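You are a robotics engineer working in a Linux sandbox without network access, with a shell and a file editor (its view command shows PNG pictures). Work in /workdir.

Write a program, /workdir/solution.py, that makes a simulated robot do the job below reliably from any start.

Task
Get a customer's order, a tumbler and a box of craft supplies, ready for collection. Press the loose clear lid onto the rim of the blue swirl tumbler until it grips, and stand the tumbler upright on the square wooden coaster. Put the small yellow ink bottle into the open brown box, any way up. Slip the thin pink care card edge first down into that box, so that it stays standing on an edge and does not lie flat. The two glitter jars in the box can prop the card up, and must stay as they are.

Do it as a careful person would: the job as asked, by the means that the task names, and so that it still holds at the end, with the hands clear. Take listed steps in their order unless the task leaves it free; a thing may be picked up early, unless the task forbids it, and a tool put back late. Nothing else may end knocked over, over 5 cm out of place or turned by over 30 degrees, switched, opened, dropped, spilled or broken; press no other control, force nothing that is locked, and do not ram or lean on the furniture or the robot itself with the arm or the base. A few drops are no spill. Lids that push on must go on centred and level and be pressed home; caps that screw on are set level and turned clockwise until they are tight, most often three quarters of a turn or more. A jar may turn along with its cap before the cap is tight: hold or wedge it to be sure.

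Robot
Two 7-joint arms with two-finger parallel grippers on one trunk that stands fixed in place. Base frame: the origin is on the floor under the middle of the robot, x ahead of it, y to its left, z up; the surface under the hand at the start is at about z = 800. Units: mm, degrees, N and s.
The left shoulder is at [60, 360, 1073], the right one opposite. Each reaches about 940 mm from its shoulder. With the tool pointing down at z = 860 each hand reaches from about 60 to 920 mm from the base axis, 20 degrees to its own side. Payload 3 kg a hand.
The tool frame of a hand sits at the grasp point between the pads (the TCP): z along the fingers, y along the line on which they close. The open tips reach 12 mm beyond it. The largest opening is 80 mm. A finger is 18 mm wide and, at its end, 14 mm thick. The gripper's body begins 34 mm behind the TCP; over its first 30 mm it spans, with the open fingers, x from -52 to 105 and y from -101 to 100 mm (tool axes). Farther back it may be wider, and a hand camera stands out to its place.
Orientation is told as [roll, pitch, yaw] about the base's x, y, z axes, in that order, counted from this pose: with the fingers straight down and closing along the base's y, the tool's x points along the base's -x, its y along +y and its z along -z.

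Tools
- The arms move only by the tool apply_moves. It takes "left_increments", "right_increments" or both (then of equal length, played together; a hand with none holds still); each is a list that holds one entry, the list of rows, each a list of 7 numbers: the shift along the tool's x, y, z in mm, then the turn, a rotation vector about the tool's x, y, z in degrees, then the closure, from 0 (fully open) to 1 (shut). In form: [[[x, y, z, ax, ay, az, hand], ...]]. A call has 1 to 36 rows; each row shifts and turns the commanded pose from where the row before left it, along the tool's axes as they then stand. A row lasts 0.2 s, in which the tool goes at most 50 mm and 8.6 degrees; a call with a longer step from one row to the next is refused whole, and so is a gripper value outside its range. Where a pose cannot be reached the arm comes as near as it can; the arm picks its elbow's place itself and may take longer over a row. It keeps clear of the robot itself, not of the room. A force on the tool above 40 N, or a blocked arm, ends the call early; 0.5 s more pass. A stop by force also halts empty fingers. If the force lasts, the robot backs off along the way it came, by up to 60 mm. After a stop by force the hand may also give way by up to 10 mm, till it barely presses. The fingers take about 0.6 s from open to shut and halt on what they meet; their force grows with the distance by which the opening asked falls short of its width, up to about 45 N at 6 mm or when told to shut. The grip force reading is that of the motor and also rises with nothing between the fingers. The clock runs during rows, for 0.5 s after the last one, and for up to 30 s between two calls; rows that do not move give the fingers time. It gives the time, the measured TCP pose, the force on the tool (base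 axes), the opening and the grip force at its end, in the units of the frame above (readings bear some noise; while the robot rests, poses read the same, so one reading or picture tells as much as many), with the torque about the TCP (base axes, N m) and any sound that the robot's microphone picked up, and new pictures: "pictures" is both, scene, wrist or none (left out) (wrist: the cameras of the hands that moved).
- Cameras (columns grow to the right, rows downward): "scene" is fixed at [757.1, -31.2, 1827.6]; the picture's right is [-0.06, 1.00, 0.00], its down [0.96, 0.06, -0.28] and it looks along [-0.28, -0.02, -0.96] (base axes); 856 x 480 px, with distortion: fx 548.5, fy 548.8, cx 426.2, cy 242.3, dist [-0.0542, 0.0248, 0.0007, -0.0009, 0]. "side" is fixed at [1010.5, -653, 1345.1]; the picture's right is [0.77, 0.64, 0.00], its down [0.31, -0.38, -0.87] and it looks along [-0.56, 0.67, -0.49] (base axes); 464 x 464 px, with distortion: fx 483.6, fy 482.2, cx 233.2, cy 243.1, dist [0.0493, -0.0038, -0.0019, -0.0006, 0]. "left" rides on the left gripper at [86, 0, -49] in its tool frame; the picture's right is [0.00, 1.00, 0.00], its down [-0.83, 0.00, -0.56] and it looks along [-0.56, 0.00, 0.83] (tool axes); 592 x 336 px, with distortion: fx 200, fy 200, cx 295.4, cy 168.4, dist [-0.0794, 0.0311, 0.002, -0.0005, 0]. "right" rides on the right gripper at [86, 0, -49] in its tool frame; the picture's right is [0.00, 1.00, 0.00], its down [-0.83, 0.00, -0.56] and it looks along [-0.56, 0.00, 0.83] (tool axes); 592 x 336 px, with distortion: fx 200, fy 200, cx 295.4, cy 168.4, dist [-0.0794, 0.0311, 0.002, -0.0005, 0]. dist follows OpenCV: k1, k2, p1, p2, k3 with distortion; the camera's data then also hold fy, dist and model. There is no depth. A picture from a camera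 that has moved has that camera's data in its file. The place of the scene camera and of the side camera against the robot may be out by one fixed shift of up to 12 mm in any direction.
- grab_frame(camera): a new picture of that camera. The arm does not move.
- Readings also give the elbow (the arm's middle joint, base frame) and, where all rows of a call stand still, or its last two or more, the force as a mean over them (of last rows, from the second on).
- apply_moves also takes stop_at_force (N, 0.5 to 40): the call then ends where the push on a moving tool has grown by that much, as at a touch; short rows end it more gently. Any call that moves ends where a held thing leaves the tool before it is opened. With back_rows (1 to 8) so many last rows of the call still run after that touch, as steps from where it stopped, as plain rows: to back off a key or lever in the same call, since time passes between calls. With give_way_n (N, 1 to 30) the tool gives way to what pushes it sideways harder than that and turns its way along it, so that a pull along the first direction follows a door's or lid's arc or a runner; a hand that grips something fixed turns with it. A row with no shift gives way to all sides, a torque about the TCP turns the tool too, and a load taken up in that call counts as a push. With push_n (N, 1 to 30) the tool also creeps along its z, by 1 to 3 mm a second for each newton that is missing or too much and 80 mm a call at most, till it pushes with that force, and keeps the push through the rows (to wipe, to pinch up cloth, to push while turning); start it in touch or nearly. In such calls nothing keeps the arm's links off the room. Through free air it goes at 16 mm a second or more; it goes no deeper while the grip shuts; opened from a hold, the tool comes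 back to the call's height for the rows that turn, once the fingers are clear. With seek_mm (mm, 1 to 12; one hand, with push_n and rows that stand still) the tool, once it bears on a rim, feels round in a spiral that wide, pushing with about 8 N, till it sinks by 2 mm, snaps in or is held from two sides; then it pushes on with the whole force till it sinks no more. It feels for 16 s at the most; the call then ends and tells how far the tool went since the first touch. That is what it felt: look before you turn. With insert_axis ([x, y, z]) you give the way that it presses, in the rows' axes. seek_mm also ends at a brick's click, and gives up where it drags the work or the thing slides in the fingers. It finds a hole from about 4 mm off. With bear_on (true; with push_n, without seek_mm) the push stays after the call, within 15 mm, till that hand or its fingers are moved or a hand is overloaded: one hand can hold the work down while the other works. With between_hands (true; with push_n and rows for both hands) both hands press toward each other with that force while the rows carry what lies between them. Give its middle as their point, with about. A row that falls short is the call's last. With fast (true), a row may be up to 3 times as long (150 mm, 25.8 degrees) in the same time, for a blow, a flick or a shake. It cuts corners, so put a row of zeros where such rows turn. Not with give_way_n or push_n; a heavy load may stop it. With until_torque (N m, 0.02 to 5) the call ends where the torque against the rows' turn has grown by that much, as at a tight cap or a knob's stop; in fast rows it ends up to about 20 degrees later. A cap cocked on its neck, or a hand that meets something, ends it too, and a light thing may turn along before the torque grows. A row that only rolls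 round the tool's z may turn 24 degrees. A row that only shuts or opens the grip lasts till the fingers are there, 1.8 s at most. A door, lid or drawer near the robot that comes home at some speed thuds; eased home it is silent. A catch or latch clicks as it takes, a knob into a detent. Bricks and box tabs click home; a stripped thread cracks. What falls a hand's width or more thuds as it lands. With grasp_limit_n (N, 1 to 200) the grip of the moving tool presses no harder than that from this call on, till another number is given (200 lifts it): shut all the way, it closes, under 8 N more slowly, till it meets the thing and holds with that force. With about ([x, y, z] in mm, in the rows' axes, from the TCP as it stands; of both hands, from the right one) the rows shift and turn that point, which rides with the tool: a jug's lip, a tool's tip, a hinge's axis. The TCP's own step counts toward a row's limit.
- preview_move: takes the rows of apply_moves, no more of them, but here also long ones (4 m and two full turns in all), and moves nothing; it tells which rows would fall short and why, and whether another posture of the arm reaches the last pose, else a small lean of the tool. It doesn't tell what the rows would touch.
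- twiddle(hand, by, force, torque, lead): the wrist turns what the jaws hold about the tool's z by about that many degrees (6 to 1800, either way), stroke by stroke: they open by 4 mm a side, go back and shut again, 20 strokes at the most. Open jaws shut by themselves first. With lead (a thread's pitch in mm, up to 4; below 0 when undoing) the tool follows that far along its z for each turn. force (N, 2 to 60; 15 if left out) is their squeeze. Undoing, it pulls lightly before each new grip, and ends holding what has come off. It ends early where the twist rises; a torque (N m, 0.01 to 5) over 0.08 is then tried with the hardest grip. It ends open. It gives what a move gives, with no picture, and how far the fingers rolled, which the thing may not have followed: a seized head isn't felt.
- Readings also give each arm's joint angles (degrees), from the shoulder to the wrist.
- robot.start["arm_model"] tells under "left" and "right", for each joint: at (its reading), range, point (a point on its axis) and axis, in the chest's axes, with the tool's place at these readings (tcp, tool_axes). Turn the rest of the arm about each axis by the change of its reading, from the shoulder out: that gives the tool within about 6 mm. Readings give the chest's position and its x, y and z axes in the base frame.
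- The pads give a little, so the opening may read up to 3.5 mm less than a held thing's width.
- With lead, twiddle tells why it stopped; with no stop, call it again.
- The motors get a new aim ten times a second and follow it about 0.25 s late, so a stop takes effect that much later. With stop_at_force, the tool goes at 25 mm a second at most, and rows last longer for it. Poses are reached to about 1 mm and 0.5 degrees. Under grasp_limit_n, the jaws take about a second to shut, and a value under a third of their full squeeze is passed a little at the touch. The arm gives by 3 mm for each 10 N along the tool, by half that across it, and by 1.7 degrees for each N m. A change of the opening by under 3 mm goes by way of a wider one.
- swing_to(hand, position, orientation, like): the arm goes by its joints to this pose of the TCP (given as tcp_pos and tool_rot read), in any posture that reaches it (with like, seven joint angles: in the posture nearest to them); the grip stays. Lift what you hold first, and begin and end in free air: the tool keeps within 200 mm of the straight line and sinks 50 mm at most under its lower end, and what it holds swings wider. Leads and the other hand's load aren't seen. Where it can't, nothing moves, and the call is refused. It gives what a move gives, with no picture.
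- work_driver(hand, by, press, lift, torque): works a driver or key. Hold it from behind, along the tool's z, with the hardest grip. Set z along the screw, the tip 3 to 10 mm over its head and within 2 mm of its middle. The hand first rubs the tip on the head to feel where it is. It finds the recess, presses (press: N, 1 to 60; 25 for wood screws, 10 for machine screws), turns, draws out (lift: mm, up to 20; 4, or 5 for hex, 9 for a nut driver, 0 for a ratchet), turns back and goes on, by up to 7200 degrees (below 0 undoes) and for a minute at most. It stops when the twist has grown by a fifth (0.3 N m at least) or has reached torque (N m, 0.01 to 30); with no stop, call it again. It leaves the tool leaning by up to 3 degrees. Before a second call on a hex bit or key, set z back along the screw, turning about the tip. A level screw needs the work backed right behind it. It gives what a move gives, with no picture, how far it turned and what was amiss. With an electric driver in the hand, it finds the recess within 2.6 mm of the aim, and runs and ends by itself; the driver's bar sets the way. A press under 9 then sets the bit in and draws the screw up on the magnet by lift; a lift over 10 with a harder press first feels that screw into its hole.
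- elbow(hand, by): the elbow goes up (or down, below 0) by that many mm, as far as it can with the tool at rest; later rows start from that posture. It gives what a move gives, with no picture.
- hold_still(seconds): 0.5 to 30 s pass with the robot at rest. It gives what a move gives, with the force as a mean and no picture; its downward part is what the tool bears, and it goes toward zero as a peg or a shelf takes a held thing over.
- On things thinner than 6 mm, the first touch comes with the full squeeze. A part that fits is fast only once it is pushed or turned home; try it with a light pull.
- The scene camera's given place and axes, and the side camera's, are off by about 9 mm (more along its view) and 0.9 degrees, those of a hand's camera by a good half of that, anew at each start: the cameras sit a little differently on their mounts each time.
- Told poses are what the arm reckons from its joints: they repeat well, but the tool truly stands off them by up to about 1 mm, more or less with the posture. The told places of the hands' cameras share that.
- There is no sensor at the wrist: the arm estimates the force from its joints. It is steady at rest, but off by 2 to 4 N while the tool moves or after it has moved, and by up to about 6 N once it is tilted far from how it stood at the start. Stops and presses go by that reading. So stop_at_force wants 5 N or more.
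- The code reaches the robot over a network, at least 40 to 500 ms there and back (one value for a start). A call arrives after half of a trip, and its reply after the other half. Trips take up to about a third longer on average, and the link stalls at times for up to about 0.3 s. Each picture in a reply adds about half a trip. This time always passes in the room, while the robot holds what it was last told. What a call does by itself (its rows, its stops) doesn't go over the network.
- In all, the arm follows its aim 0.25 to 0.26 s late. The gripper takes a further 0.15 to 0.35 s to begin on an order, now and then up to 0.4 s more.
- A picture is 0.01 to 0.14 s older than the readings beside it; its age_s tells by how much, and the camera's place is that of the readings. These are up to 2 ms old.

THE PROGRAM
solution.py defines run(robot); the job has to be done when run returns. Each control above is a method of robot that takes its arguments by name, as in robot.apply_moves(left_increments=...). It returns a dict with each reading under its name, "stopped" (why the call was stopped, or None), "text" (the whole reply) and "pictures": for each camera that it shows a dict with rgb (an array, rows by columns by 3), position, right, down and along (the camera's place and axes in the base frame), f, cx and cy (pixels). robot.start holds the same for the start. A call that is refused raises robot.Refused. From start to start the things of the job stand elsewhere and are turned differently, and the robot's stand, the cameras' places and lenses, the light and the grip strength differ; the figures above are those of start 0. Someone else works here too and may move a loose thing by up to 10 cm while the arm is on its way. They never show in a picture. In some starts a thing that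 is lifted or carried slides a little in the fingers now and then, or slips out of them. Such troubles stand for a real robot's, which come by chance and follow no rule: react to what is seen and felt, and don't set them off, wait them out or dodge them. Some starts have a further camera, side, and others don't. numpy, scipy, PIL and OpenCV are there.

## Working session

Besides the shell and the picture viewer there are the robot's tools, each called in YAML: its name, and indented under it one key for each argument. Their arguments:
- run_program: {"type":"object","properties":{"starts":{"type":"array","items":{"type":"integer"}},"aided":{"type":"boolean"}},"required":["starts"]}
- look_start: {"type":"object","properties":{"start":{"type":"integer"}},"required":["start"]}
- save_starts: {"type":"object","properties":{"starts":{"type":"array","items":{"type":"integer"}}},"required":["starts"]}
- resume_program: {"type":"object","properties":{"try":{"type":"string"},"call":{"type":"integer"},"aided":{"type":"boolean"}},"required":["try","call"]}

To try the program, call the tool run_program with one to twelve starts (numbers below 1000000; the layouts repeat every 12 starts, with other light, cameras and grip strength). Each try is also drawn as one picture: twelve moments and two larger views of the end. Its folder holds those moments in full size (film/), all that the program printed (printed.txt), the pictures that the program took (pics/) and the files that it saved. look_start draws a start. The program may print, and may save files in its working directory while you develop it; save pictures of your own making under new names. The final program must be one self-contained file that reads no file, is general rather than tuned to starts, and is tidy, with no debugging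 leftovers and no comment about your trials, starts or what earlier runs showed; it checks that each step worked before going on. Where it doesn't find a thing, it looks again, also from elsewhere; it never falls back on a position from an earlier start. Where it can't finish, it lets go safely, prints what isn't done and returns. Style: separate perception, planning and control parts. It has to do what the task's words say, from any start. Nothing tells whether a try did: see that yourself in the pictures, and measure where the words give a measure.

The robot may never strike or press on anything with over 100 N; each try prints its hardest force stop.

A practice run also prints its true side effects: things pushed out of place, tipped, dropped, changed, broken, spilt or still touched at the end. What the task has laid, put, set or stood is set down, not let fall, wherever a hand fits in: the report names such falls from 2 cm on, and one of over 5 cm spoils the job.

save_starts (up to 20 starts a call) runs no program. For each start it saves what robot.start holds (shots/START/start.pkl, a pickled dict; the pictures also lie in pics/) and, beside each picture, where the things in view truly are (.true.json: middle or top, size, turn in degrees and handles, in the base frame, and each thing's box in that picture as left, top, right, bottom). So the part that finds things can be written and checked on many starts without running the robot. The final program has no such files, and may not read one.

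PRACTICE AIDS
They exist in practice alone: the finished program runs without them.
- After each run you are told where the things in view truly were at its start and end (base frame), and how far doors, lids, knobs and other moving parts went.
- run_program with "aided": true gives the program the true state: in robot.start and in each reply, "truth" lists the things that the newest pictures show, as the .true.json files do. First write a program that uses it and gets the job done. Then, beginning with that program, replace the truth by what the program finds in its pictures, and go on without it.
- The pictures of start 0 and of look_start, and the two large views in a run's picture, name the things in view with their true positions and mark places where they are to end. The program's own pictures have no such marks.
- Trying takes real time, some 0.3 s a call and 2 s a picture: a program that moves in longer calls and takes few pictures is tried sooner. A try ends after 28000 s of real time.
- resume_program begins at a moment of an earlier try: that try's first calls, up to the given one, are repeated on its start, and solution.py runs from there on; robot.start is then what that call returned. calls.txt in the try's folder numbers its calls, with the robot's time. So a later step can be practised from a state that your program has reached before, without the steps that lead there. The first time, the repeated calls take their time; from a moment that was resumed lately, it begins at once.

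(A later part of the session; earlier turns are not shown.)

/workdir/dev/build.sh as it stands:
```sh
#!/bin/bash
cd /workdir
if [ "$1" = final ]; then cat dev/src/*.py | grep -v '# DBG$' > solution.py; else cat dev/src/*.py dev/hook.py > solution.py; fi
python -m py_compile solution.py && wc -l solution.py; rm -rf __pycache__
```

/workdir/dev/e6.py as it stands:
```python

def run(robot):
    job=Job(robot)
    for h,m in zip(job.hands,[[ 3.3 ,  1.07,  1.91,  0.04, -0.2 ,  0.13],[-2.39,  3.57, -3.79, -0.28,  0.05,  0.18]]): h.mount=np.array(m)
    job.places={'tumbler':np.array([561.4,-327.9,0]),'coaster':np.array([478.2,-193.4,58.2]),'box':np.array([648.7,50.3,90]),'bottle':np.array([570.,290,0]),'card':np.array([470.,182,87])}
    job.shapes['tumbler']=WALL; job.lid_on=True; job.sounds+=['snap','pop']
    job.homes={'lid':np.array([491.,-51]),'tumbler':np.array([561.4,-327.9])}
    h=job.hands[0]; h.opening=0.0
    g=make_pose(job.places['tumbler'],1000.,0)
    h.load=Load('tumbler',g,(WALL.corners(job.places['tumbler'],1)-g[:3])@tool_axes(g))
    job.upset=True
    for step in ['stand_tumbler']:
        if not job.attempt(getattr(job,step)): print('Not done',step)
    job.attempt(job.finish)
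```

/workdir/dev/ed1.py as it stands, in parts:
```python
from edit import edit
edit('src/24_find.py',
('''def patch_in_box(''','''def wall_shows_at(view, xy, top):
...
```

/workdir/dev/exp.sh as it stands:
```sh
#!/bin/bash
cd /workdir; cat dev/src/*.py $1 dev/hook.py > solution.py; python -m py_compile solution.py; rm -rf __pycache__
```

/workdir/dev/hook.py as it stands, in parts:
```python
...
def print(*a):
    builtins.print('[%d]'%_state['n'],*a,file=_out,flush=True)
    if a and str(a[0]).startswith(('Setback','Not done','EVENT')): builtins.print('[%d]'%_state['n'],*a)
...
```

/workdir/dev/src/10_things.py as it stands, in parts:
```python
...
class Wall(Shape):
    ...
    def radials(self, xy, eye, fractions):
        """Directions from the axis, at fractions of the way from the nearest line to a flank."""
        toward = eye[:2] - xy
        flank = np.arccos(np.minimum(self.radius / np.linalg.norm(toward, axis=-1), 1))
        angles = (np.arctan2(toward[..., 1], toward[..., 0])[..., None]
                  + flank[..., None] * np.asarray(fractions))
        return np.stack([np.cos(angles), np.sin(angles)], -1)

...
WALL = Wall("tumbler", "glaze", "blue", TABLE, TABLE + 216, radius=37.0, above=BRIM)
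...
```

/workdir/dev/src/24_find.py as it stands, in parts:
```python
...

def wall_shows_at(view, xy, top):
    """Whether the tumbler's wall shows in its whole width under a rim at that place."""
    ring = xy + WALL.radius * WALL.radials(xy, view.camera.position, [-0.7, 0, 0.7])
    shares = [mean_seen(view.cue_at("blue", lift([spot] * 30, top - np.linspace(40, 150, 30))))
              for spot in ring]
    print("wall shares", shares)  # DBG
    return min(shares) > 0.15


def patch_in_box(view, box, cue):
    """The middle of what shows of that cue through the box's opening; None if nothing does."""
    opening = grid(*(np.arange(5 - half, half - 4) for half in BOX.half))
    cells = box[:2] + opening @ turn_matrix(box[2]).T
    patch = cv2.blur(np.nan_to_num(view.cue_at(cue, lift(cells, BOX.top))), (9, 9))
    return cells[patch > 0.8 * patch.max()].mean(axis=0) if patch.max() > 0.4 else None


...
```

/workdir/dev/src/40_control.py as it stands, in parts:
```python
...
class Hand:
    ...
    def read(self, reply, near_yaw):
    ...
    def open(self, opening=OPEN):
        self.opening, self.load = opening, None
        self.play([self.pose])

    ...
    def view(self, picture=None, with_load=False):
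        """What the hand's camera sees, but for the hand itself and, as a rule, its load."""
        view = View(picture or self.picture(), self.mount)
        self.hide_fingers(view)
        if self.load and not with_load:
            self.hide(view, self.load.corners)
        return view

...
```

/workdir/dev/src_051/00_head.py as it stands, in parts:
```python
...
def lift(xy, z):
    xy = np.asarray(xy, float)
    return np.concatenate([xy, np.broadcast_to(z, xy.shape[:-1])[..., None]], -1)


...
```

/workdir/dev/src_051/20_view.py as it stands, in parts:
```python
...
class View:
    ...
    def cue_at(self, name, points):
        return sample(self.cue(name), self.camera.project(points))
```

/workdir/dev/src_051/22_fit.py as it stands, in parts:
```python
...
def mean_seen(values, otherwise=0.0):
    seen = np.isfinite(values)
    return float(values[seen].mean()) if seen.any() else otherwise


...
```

resume_program:
  try: "069_start2004"
  call: 192
  aided: true

```text
start 2004: the program ran to its end; ended at 381 s after 58 calls; force stops 0; side effects: none; picture: runs/073_start2004/film.png
truly, at the start (base frame, mm): blue swirl tumbler middle [591.0, -220.0, 908.0], turned 148.0 degrees; wooden coaster middle [719.0, -238.0, 806.0], turned -3.0 degrees; yellow ink bottle middle [670.0, 240.0, 843.0], turned 0.0 degrees; packing box middle [750.0, 0.0, 844.0], turned -90.0 degrees; care card middle [620.0, -3.0, 801.0], turned -179.0 degrees; gift carton top [750.0, 0.0, 804.0], turned -90.0 degrees; ink bottle cap middle [670.0, 240.0, 873.0], turned 0.0 degrees; ink bottle cap middle [811.0, -351.0, 873.0], turned -71.0 degrees; ink bottle cap middle [815.0, -296.0, 873.0], turned -86.0 degrees; ink bottle cap middle [811.0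, -408.0, 873.0], turned -70.0 degrees; lid middle [750.0, 45.0, 887.0], turned -90.0 degrees; ink bottle cap middle [813.0, -469.0, 873.0], turned -89.0 degrees; teal ink bottle middle [811.0, -351.0, 843.0], turned -71.0 degrees; white ink bottle middle [815.0, -296.0, 843.0], turned -86.0 degrees; blue ink bottle middle [811.0, -408.0, 843.0], turned -70.0 degrees; tumbler lid middle [590.0, -100.0, 807.0], turned -90.0 degrees
truly, at the end (base frame, mm): blue swirl tumbler middle [719.0, -238.0, 920.0], turned 152.0 degrees; wooden coaster middle [719.0, -238.0, 806.0], turned -3.0 degrees; yellow ink bottle middle [670.0, 240.0, 843.0], turned 0.0 degrees; packing box middle [750.0, 0.0, 844.0], turned -90.0 degrees; care card middle [620.0, -3.0, 801.0], turned -179.0 degrees; gift carton top [750.0, 0.0, 804.0], turned -90.0 degrees; tumbler lid middle [719.0, -238.0, 1028.0], turned -92.0 degrees
```

```bash
cd /workdir; cut -c1-150 runs/073_start2004/trace.txt | tail -32; dev/exp.sh dev/e6.py
```

```text
[14]    at right [ 592.3 -161.4 1099.1   -0.    -0.1   -0.1] [  2.   2.  19. 112.  -1.  66.  21.]
[16]    pick tumbler 4 False true [ 590. -221.  908.  150.    0.]
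[17]    at right [ 591.5 -282.1 1100.4    0.     0.4   -0.1] [ -4.  -3.  12. 117.   1.  66.   8.]
[19]    pick tumbler 5 ('glaze', 1016.0, array([ 590. , -224.4,   -0. ])) true [ 590. -221.  908.  150.    0.]
[20]    at right [ 590.2 -224.2 1072.4   -0.2   -0.1   -0.1] [ -1.  -0.  16. 118.  -0.  62.  14.]
[23]        apply_moves stopped: stopped in row 14 (right hand): the force on the tool changed by as much as was asked; the commanded pose now lies on
[23] press height -1.0 ['snap', 'pop']
[24] pressed [ 0.6 -1.2 13.1] ['snap', 'pop']
[25] pressed [-0.9 -1.1 19. ] ['snap', 'pop']
[26] pressed [-2.8 -0.8 24.4] ['snap', 'pop']
[28]    at right [ 510.1 -225.  1071.3   -0.2    0.3   -0.1] [  0. -14.  16. 133.   4.  60.  14.]
[30]    see tumbler glaze 1016.0 (array([ 589.6, -222.5,    0. ]), 'q 0.76', 'err', array([-0.4, -1.5]))
[30] tumbler off the coaster's middle 128.90804254013557
[31]    at right [ 718.4 -238.8 1062.5    0.     0.    -0.1] [-0. 22. 13. 90. -5. 68. 14.]
[33]    see coaster wood 812.0 (array([ 717.6, -239. ,   -2.9]), 'q 1.00', 'err', array([-1.4, -1. ]))
[34]    at right [ 652.9 -231.3 1130.9    0.1   -0.1    0.4] [-1.  8. 14. 99. -2. 73. 13.]
[36] way free True
[37]    at right [ 509.6 -222.3 1071.    -0.3   -0.    -0.1] [  1. -14.  15. 133.   4.  60.  14.]
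[39]    see tumbler glaze 1016.0 (array([ 589.6, -222.4,    0. ]), 'q 0.76', 'err', array([-0.4, -1.4]))
[44]       true tumbler [ 590. -222.  947.  150.    0.]  in right [-0.3  0.1 91.8] w 72.6
[44]       true lid [ 590. -222. 1056.  -94.    0.]  in right [ -0.1   0.3 -17.2] w 72.6
[45]       true tumbler [ 718. -238.  947.  152.    0.]  in right [-0.1  0.9 92.5] w 72.2
[45]       true lid [ 717. -239. 1056.  -92.    0.]  in right [  0.5  -0.3 -16.5] w 72.2
[47]    refit coaster [-0.   0.   0.3] q 0.89 shown 0.49 borne 1.00 err [-1.4 -1. ]
[48]       true tumbler [ 719. -239.  921.  152.    0.]  in right [-0.3  0.1 91.3] w 72.2
[48]       true lid [ 718. -239. 1029.  -92.    0.]  in right [  0.3  -0.1 -16.7] w 72.2
[48]        apply_moves stopped: stopped in row 12 (right hand): the force on the tool changed by as much as was asked; the commanded pose now lies on
[50] stand height 0.2999999999999545 base [ 2.  -0.8]
[51]       true lid [ 719. -238. 1028.  -92.    0.]  in right [ -1.5   0.7 -15.6] w 80.0
[56]    see tumbler glaze 1028.0 (array([ 718.2, -239.5,    0. ]), 'q 0.79', 'err', array([-0.8, -1.5]))
[56] tumbler off the coaster's middle 0.7387923547718485
[58] END {'tumbler': array([ 719., -238.,  920.,  152.,    0.]), 'coaster': array([ 719., -238.,  806.,   -3.,    0.]), 'bottle': array([670., 240., 8
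```

resume_program:
  try: "042_start105"
  call: 105
  aided: true

```text
start 105: the program ran to its end; ended at 475 s after 179 calls; force stops 0; side effects: none; picture: runs/074_start105/film.png
truly, at the start (base frame, mm): blue swirl tumbler middle [560.0, -326.0, 908.0], turned 163.0 degrees; wooden coaster middle [478.0, -192.0, 806.0], turned -122.0 degrees; yellow ink bottle middle [570.0, 290.0, 843.0], turned 0.0 degrees; packing box middle [650.0, 50.0, 844.0], turned -90.0 degrees; care card middle [472.0, 180.0, 801.0], turned -93.0 degrees; gift carton top [650.0, 50.0, 804.0], turned -90.0 degrees; lid middle [650.0, 95.0, 887.0], turned -90.0 degrees; lid middle [650.0, 5.0, 887.0], turned -90.0 degrees; ink bottle cap middle [570.0, 290.0, 873.0], turned 0.0 degrees; glitter jar middle [650.0, 95.0, 847.0], turned -90.0 degrees; glitter jar middle [650.0, 5.0, 847.0], turned -90.0 degrees; tumbler lid middle [490.0, -50.0, 807.0], turned -90.0 degrees; turner arm middle [850.0, 145.0, 896.0], turned 90.0 degrees; black tumbler middle [850.0, 35.0, 895.0], turned 90.0 degrees; ink bottle cap middle [711.0, -301.0, 873.0], turned -71.0 degrees; ink bottle cap middle [711.0, -358.0, 873.0], turned -70.0 degrees
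truly, at the end (base frame, mm): blue swirl tumbler middle [477.0, -193.0, 920.0], turned 160.0 degrees; wooden coaster middle [478.0, -192.0, 806.0], turned -122.0 degrees; yellow ink bottle middle [570.0, 290.0, 843.0], turned 0.0 degrees; packing box middle [650.0, 50.0, 844.0], turned -90.0 degrees; care card middle [472.0, 180.0, 801.0], turned -93.0 degrees; gift carton top [650.0, 50.0, 804.0], turned -90.0 degrees; tumbler lid middle [478.0, -193.0, 1030.0], turned -103.0 degrees; ink bottle cap middle [570.0, 290.0, 873.0], turned 0.0 degrees; ink bottle cap middle [712.0, -476.0, 873.0], turned -106.0 degrees; ink bottle cap middle [713.0, -419.0, 873.0], turned -89.0 degrees
truly, parts that move: turner switch turns from -12 (shut) to 12 (open) degrees: -12 at the start, -12 to -12 on the way, -12 at the end; drive socket turns from 0 (shut) to 360 (open) degrees: 0 at the start, 0 to 0 on the way, 0 at the end
[0] EVENT pop None
[4] EVENT thud stopped in row 12 (right hand): the held thing left the tool; the commanded pose is now the measured one
[4] Setback: the lid has slipped out of the hand.
[93] Setback: the lid does not go into the rim.
```

resume_program:
  try: "042_start105"
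  call: 106
  aided: true

```text
start 105: the program ran to its end; ended at 396 s after 139 calls; force stops 0; side effects: none; picture: runs/075_start105/film.png
truly, at the start (base frame, mm): blue swirl tumbler middle [560.0, -326.0, 908.0], turned 163.0 degrees; wooden coaster middle [478.0, -192.0, 806.0], turned -122.0 degrees; yellow ink bottle middle [570.0, 290.0, 843.0], turned 0.0 degrees; packing box middle [650.0, 50.0, 844.0], turned -90.0 degrees; care card middle [472.0, 180.0, 801.0], turned -93.0 degrees; gift carton top [650.0, 50.0, 804.0], turned -90.0 degrees; lid middle [650.0, 95.0, 887.0], turned -90.0 degrees; lid middle [650.0, 5.0, 887.0], turned -90.0 degrees; ink bottle cap middle [570.0, 290.0, 873.0], turned 0.0 degrees; glitter jar middle [650.0, 95.0, 847.0], turned -90.0 degrees; glitter jar middle [650.0, 5.0, 847.0], turned -90.0 degrees; tumbler lid middle [490.0, -50.0, 807.0], turned -90.0 degrees; turner arm middle [850.0, 145.0, 896.0], turned 90.0 degrees; black tumbler middle [850.0, 35.0, 895.0], turned 90.0 degrees; ink bottle cap middle [711.0, -301.0, 873.0], turned -71.0 degrees; ink bottle cap middle [711.0, -358.0, 873.0], turned -70.0 degrees
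truly, at the end (base frame, mm): blue swirl tumbler middle [478.0, -192.0, 920.0], turned 160.0 degrees; wooden coaster middle [478.0, -192.0, 806.0], turned -122.0 degrees; yellow ink bottle middle [570.0, 290.0, 843.0], turned 0.0 degrees; packing box middle [650.0, 50.0, 844.0], turned -90.0 degrees; care card middle [472.0, 180.0, 801.0], turned -93.0 degrees; gift carton top [650.0, 50.0, 804.0], turned -90.0 degrees; tumbler lid middle [478.0, -192.0, 1030.0], turned -105.0 degrees; ink bottle cap middle [570.0, 290.0, 873.0], turned 0.0 degrees; ink bottle cap middle [712.0, -476.0, 873.0], turned -106.0 degrees; ink bottle cap middle [713.0, -419.0, 873.0], turned -89.0 degrees
truly, parts that move: drive socket turns from 0 (shut) to 360 (open) degrees: 0 at the start, 0 to 0 on the way, 0 at the end
[0] EVENT thud stopped in row 7 (right hand): the held thing left the tool; the commanded pose is now the measured one
[1] Setback: the tumbler has slipped out of the hand.
[24] Setback: the fingers did not meet the lid.
```

```bash
cd /workdir; cut -c1-170 runs/074_start105/trace.txt | sed -n 1,16p; awk -F'[][]' '$2>=66 && $2<=100' runs/074_start105/trace.txt | cut -c1-170
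```

```text
[0]        start stopped: None heard: pop
[0] EVENT pop None
[2] wall shares [0.06901813298463821, 0.9906938672065735, 0.9662451148033142]
[3]       true lid [ 559. -327. 1068. -103.    1.]  in right [ 2.3  0.2 12.3] w 72.3
[4]       true lid [ 491.  -44.  807. -104.    0.]  in right [ -0.8   5.7 106.6] w 24.0
[4]        apply_moves stopped: stopped in row 12 (right hand): the held thing left the tool; the commanded pose is now the measured one heard: thud
[4] EVENT thud stopped in row 12 (right hand): the held thing left the tool; the commanded pose is now the measured one
[4] Setback: the lid has slipped out of the hand.
[13]    pick tumbler 3 False true [ 559. -330.  908.  160.    0.]
[14]    at right [ 561.9 -268.4 1100.1    0.1   -0.1    0. ] [ -9.  -8.  18. 123.   3.  64.   8.]
[16]    pick tumbler 4 ('glaze', 1016.0, array([ 560.1, -331.3,   -0. ])) true [ 559. -330.  908.  160.    0.]
[19]    at left [ 648.7   50.  1047.2    0.1    0.     0. ] [14. 22. 16. 92. -7. 66. 32.]
[21]    see box brown 888.0 (array([649.2,  50. ,  89.9]), 'q 1.00', 'err', array([-0.8, -0. ]))
[28]    pick lid 3 ('smoky', 815.0, array([490.9, -51.3,   0. ])) true [ 491.  -44.  807. -104.    0.]
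[29]    at right [490.1 -51.3 974.3  -0.1   0.2  -0.1] [ -2.   5.  38. 129.  -4.  48.  39.]
[31]    see lid smoky 815.0 (array([493. , -45.4,   0. ]), 'q 0.72', 'err', array([ 2. , -1.4]))
[75]       true lid [ 489.  -52.  827. -103.    0.]  in right [0.9 0.1 8.6] w 72.3
[76]       true lid [ 551. -332. 1047. -103.   10.]  in right [ 0.7 -0.2 13.7] w 72.3
[76]    at right [ 554.8 -331.9 1060.2    0.2   13.2   -0.2] [-18.  -1.  20. 119.   1.  75.   3.]
[78]    refit tumbler [ 0.4 -0.5 -0. ] q 0.00 shown 0.07 borne 1.00 err [ 0.  -1.1]
[79]       true lid [ 552. -330. 1035. -103.   10.]  in right [ 0.7  0.2 13. ] w 72.3
[80]       true tumbler [ 561. -330.  909.  160.    1.]  in right [ -1.5   0.8 123. ] w 72.3
[80]       true lid [ 565. -330. 1019. -103.    0.]  in right [ 0.5  0.6 12.9] w 72.3
[80]        apply_moves stopped: stopped in row 27 (right hand): the force on the tool changed by as much as was asked; the commanded pose now lies on the row's line, as 
[80] seat [ 7.6 -0.   1.9 -0.1  2.8  0.1]
[81]       true tumbler [ 559. -330.  908.  160.    0.] 
[81]       true lid [ 566. -330. 1031. -103.    1.]  in right [ 0.2  0.7 12.9] w 72.3
[82]       true lid [ 552. -330. 1035. -102.   11.]  in right [ 0.3  0.  13.6] w 72.3
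[83]       true lid [ 553. -331. 1034. -103.   11.]  in right [ 0.6 -0.2 13.2] w 72.3
[84]       true tumbler [ 561. -330.  909.  160.    1.]  in right [  0.8   0.1 123.3] w 72.3
[84]       true lid [ 562. -330. 1019. -103.    2.]  in right [ 1.1  0.3 13.3] w 72.3
[84]        apply_moves stopped: stopped in row 29 (right hand): the force on the tool changed by as much as was asked; the commanded pose now lies on the row's line, as 
[84] seat [ 4.7  0.3  2.3  0.1  0.4 -0.2]
[85]       true tumbler [ 559. -330.  908.  160.    0.]  in right [  0.4   0.6 123. ] w 72.3
[85]       true lid [ 559. -330. 1018. -103.    3.]  in right [ 0.2  0.6 13. ] w 72.3
[87]        apply_moves stopped: stopped in row 5 (right hand): the force on the tool changed by as much as was asked; the commanded pose now lies on the row's line, as f
[87] seated [ 0.4 -0.   2.   0.  -0.3 -0.2] []
[88]       true lid [ 558. -330. 1032. -103.    3.]  in right [ 0.6  0.7 13.2] w 72.3
[89]       true lid [ 552. -330. 1034. -103.   10.]  in right [ 1.1  0.3 13.7] w 72.3
[90]       true lid [ 562. -330. 1018. -103.    1.]  in right [ 0.9  0.7 13.7] w 72.3
[90]        apply_moves stopped: stopped in row 29 (right hand): the force on the tool changed by as much as was asked; the commanded pose now lies on the row's line, as 
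[90] seat [ 4.6 -0.1  1.7  0.   1.   0. ]
[91]       true lid [ 559. -330. 1018. -103.    3.]  in right [ 0.3  0.6 13. ] w 72.3
[92]        apply_moves stopped: stopped in row 4 (right hand): the force on the tool changed by as much as was asked; the commanded pose now lies on the row's line, as f
[92] seated [ 0.8 -0.2  1.5 -0.1 -0.3  0. ] []
[93]       true lid [ 558. -330. 1031. -103.    3.]  in right [ 0.5  0.6 13.4] w 72.3
[93] Setback: the lid does not go into the rim.
[94]       true lid [ 490.  -50.  832. -102.    3.]  in right [ 0.7  0.4 12.9] w 72.3
[94]    at right [490.7 -50.5 844.9   0.6  -0.    0.6] [  4.  22.  30. 131. -21.  31.  49.]
[95]       true lid [ 490.  -50.  809. -102.    2.]  in right [ 0.7  0.6 12.7] w 72.3
[95]        apply_moves stopped: stopped in row 10 (right hand): the force on the tool changed by as much as was asked; the commanded pose now lies on the row's line, as 
[96]       true lid [ 489.  -50.  807. -102.    0.]  in right [ 1.6  0.7 14.7] w 80.0
[100]    at left [ 649.4   49.4 1047.7    0.1    0.     0. ] [14. 23. 16. 92. -7. 66. 32.]
```

```bash
cd /workdir/dev; python - <<'EOF'
import re
p='src/24_find.py'; s=open(p).read()
a=s.index('def wall_shows_at'); b=s.index('def patch_in_box')
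s=s[:a]+'''def wall_shows_at(view, xy, top):
    """Whether the tumbler's wall shows under a rim at that place."""
    arc = xy + WALL.radius * WALL.radials(xy, view.camera.position, np.linspace(-0.7, 0.7, 7))
    wall = np.array([lift(arc, top - down) for down in range(40, 150, 5)])
    print("wall share", mean_seen(view.cue_at(WALL.fill, wall)))  # DBG
    return mean_seen(view.cue_at(WALL.fill, wall)) > 0.3


'''+s[b:]
open(p,'w').write(s)
EOF
./exp.sh dev/e6.py
```

```text
(no output)
```

resume_program:
  try: "042_start105"
  call: 105
  aided: true

```text
start 105: the program ran to its end; ended at 407 s after 147 calls; force stops 0; side effects: none; picture: runs/076_start105/film.png
truly, at the start (base frame, mm): blue swirl tumbler middle [560.0, -326.0, 908.0], turned 163.0 degrees; wooden coaster middle [478.0, -192.0, 806.0], turned -122.0 degrees; yellow ink bottle middle [570.0, 290.0, 843.0], turned 0.0 degrees; packing box middle [650.0, 50.0, 844.0], turned -90.0 degrees; care card middle [472.0, 180.0, 801.0], turned -93.0 degrees; gift carton top [650.0, 50.0, 804.0], turned -90.0 degrees; lid middle [650.0, 95.0, 887.0], turned -90.0 degrees; lid middle [650.0, 5.0, 887.0], turned -90.0 degrees; ink bottle cap middle [570.0, 290.0, 873.0], turned 0.0 degrees; glitter jar middle [650.0, 95.0, 847.0], turned -90.0 degrees; glitter jar middle [650.0, 5.0, 847.0], turned -90.0 degrees; tumbler lid middle [490.0, -50.0, 807.0], turned -90.0 degrees; turner arm middle [850.0, 145.0, 896.0], turned 90.0 degrees; black tumbler middle [850.0, 35.0, 895.0], turned 90.0 degrees; ink bottle cap middle [711.0, -301.0, 873.0], turned -71.0 degrees; ink bottle cap middle [711.0, -358.0, 873.0], turned -70.0 degrees
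truly, at the end (base frame, mm): blue swirl tumbler middle [478.0, -191.0, 920.0], turned 160.0 degrees; wooden coaster middle [478.0, -192.0, 806.0], turned -122.0 degrees; yellow ink bottle middle [570.0, 290.0, 843.0], turned 0.0 degrees; packing box middle [650.0, 50.0, 844.0], turned -90.0 degrees; care card middle [472.0, 180.0, 801.0], turned -93.0 degrees; gift carton top [650.0, 50.0, 804.0], turned -90.0 degrees; tumbler lid middle [479.0, -191.0, 1030.0], turned -105.0 degrees; ink bottle cap middle [570.0, 290.0, 873.0], turned 0.0 degrees; ink bottle cap middle [712.0, -476.0, 873.0], turned -106.0 degrees; ink bottle cap middle [713.0, -419.0, 873.0], turned -89.0 degrees; ink bottle cap middle [711.0, -358.0, 873.0], turned -70.0 degrees
[0] EVENT pop None
[39] Setback: the lid lay askew on the rim.
```

```bash
cd /workdir; cut -c1-150 runs/076_start105/trace.txt | head -40
```

```text
[0]        start stopped: None heard: pop
[0] EVENT pop None
[2] wall share 0.8051509857177734
[3]       true lid [ 559. -328. 1025. -103.    1.]  in right [ 2.2  0.  12.1] w 72.3
[3]        apply_moves stopped: stopped in row 3 (right hand): the force on the tool changed by as much as was asked; the commanded pose now lies on t
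[4]       true lid [ 558. -329. 1021. -102.    7.]  in right [ 3.3 -0.8 14.9] w 80.0
[13]    pick tumbler 3 False true [ 559. -330.  908.  160.    0.]
[14]    at right [ 561.7 -267.9 1099.2   -0.1    0.    -0.1] [-15.  -8.  24. 123.   4.  65.   8.]
[16]    pick tumbler 4 False true [ 559. -330.  908.  160.    0.]
[17]    at right [ 561.  -389.2 1099.9    0.2    0.3   -0. ] [-20.  -9.  16. 124.   3.  65.  -6.]
[19]    pick tumbler 5 ('glaze', 1016.0, array([ 560.1, -331.6,    0. ])) true [ 559. -330.  908.  160.    0.]
[20]    at right [ 559.5 -330.7 1072.    -0.2   -0.1   -0. ] [-17.  -8.  20. 128.   3.  60.   1.]
[23]        apply_moves stopped: stopped in row 10 (right hand): the force on the tool changed by as much as was asked; the commanded pose now lies on
[23] press height 6.2999999999999545 ['pop', 'pop', 'snap', 'pop']
[25]    at right [ 560.1 -331.4 1071.5    0.1   -0.1    0. ] [-16.  -8.  19. 128.   3.  60.   1.]
[35]       true lid [ 559. -331. 1041. -102.    7.]  in right [ 1.   0.6 10. ] w 72.0
[36]       true lid [ 488.  -50.  836. -103.    6.]  in right [1.6 0.8 9.9] w 72.0
[36]    at right [489.6 -50.8 845.9   0.    0.1  -0.1] [  3.  22.  31. 131. -22.  32.  51.]
[37]       true lid [ 488.  -50.  811. -103.    6.]  in right [ 2.3  0.7 10.5] w 72.0
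[37]        apply_moves stopped: stopped in row 11 (right hand): the force on the tool changed by as much as was asked; the commanded pose now lies on
[38]       true lid [ 488.  -50.  807. -101.    0.]  in right [ 2.3  0.7 14.5] w 80.0
[39] Setback: the lid lay askew on the rim.
[44]    at left [ 648.5   49.5 1048.1    0.1    0.     0. ] [14. 22. 16. 92. -7. 66. 32.]
[46]    see box brown 888.0 (array([649.2,  50.2,  90. ]), 'q 1.00', 'err', array([-0.8,  0.2]))
[49]    at right [490.4 -51.2 974.2  -0.1   0.2  -0.1] [ -1.   5.  37. 129.  -4.  47.  39.]
[51]    see lid smoky 815.0 (array([489.5, -51.1,  -0.1]), 'q 0.76', 'err', array([ 1.5, -1.1]))
[52]    at right [489.4 -50.5 951.5   0.    0.    0.4] [ -0.   8.  36. 130.  -7.  44.  40.]
[54]    see lid smoky 815.0 (array([489.4, -51.1,  -0.1]), 'q 0.80', 'err', array([ 1.4, -1.1]))
[65]       true lid [ 488.  -51.  827. -102.    0.]  in right [ 1.2  0.4 13.1] w 72.3
[66]       true lid [ 490.  -51.  833. -102.    0.]  in right [ 1. -0. 13.] w 72.3
[66]    at right [491.  -51.  846.    0.    0.   -0.2] [  3.  22.  31. 131. -22.  32.  51.]
[67]       true lid [ 490.  -50.  808. -102.    0.]  in right [ 0.7  0.5 12.7] w 72.3
[67]        apply_moves stopped: stopped in row 11 (right hand): the force on the tool changed by as much as was asked; the commanded pose now lies on
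[70]    at right [ 559.6 -331.3 1127.     0.    -0.2   -0. ] [-13. -11.  16. 122.   3.  68.   1.]
[72]    see tumbler black 1017.0 (array([ 558.6, -331. ,    0. ]), 'q 0.94', 'err', array([-0.4, -1. ]))
[73]    at right [ 558.3 -330.6 1071.1    0.    -0.1   -0. ] [-13.  -8.  16. 128.   3.  60.   1.]
[75]    see tumbler black 1017.0 (array([ 558.7, -330.6,    0. ]), 'q 0.95', 'err', array([-0.3, -0.6]))
[76]    at right [490.7 -50.8 945.6  -0.2   0.2   0. ] [ -2.   9.  38. 130.  -8.  44.  41.]
[78]    see lid smoky 815.0 (array([491.1, -51.7,  -0.4]), 'q 0.79', 'err', array([ 1.1, -1.7]))
[82]    refit lid [-0.3  0.6 -0. ] q 0.88 shown 1.00 borne 0.88 err [ 0.7 -1.1]
```

```bash
cd /workdir; dev/build.sh
```

```text
2218 solution.py
```

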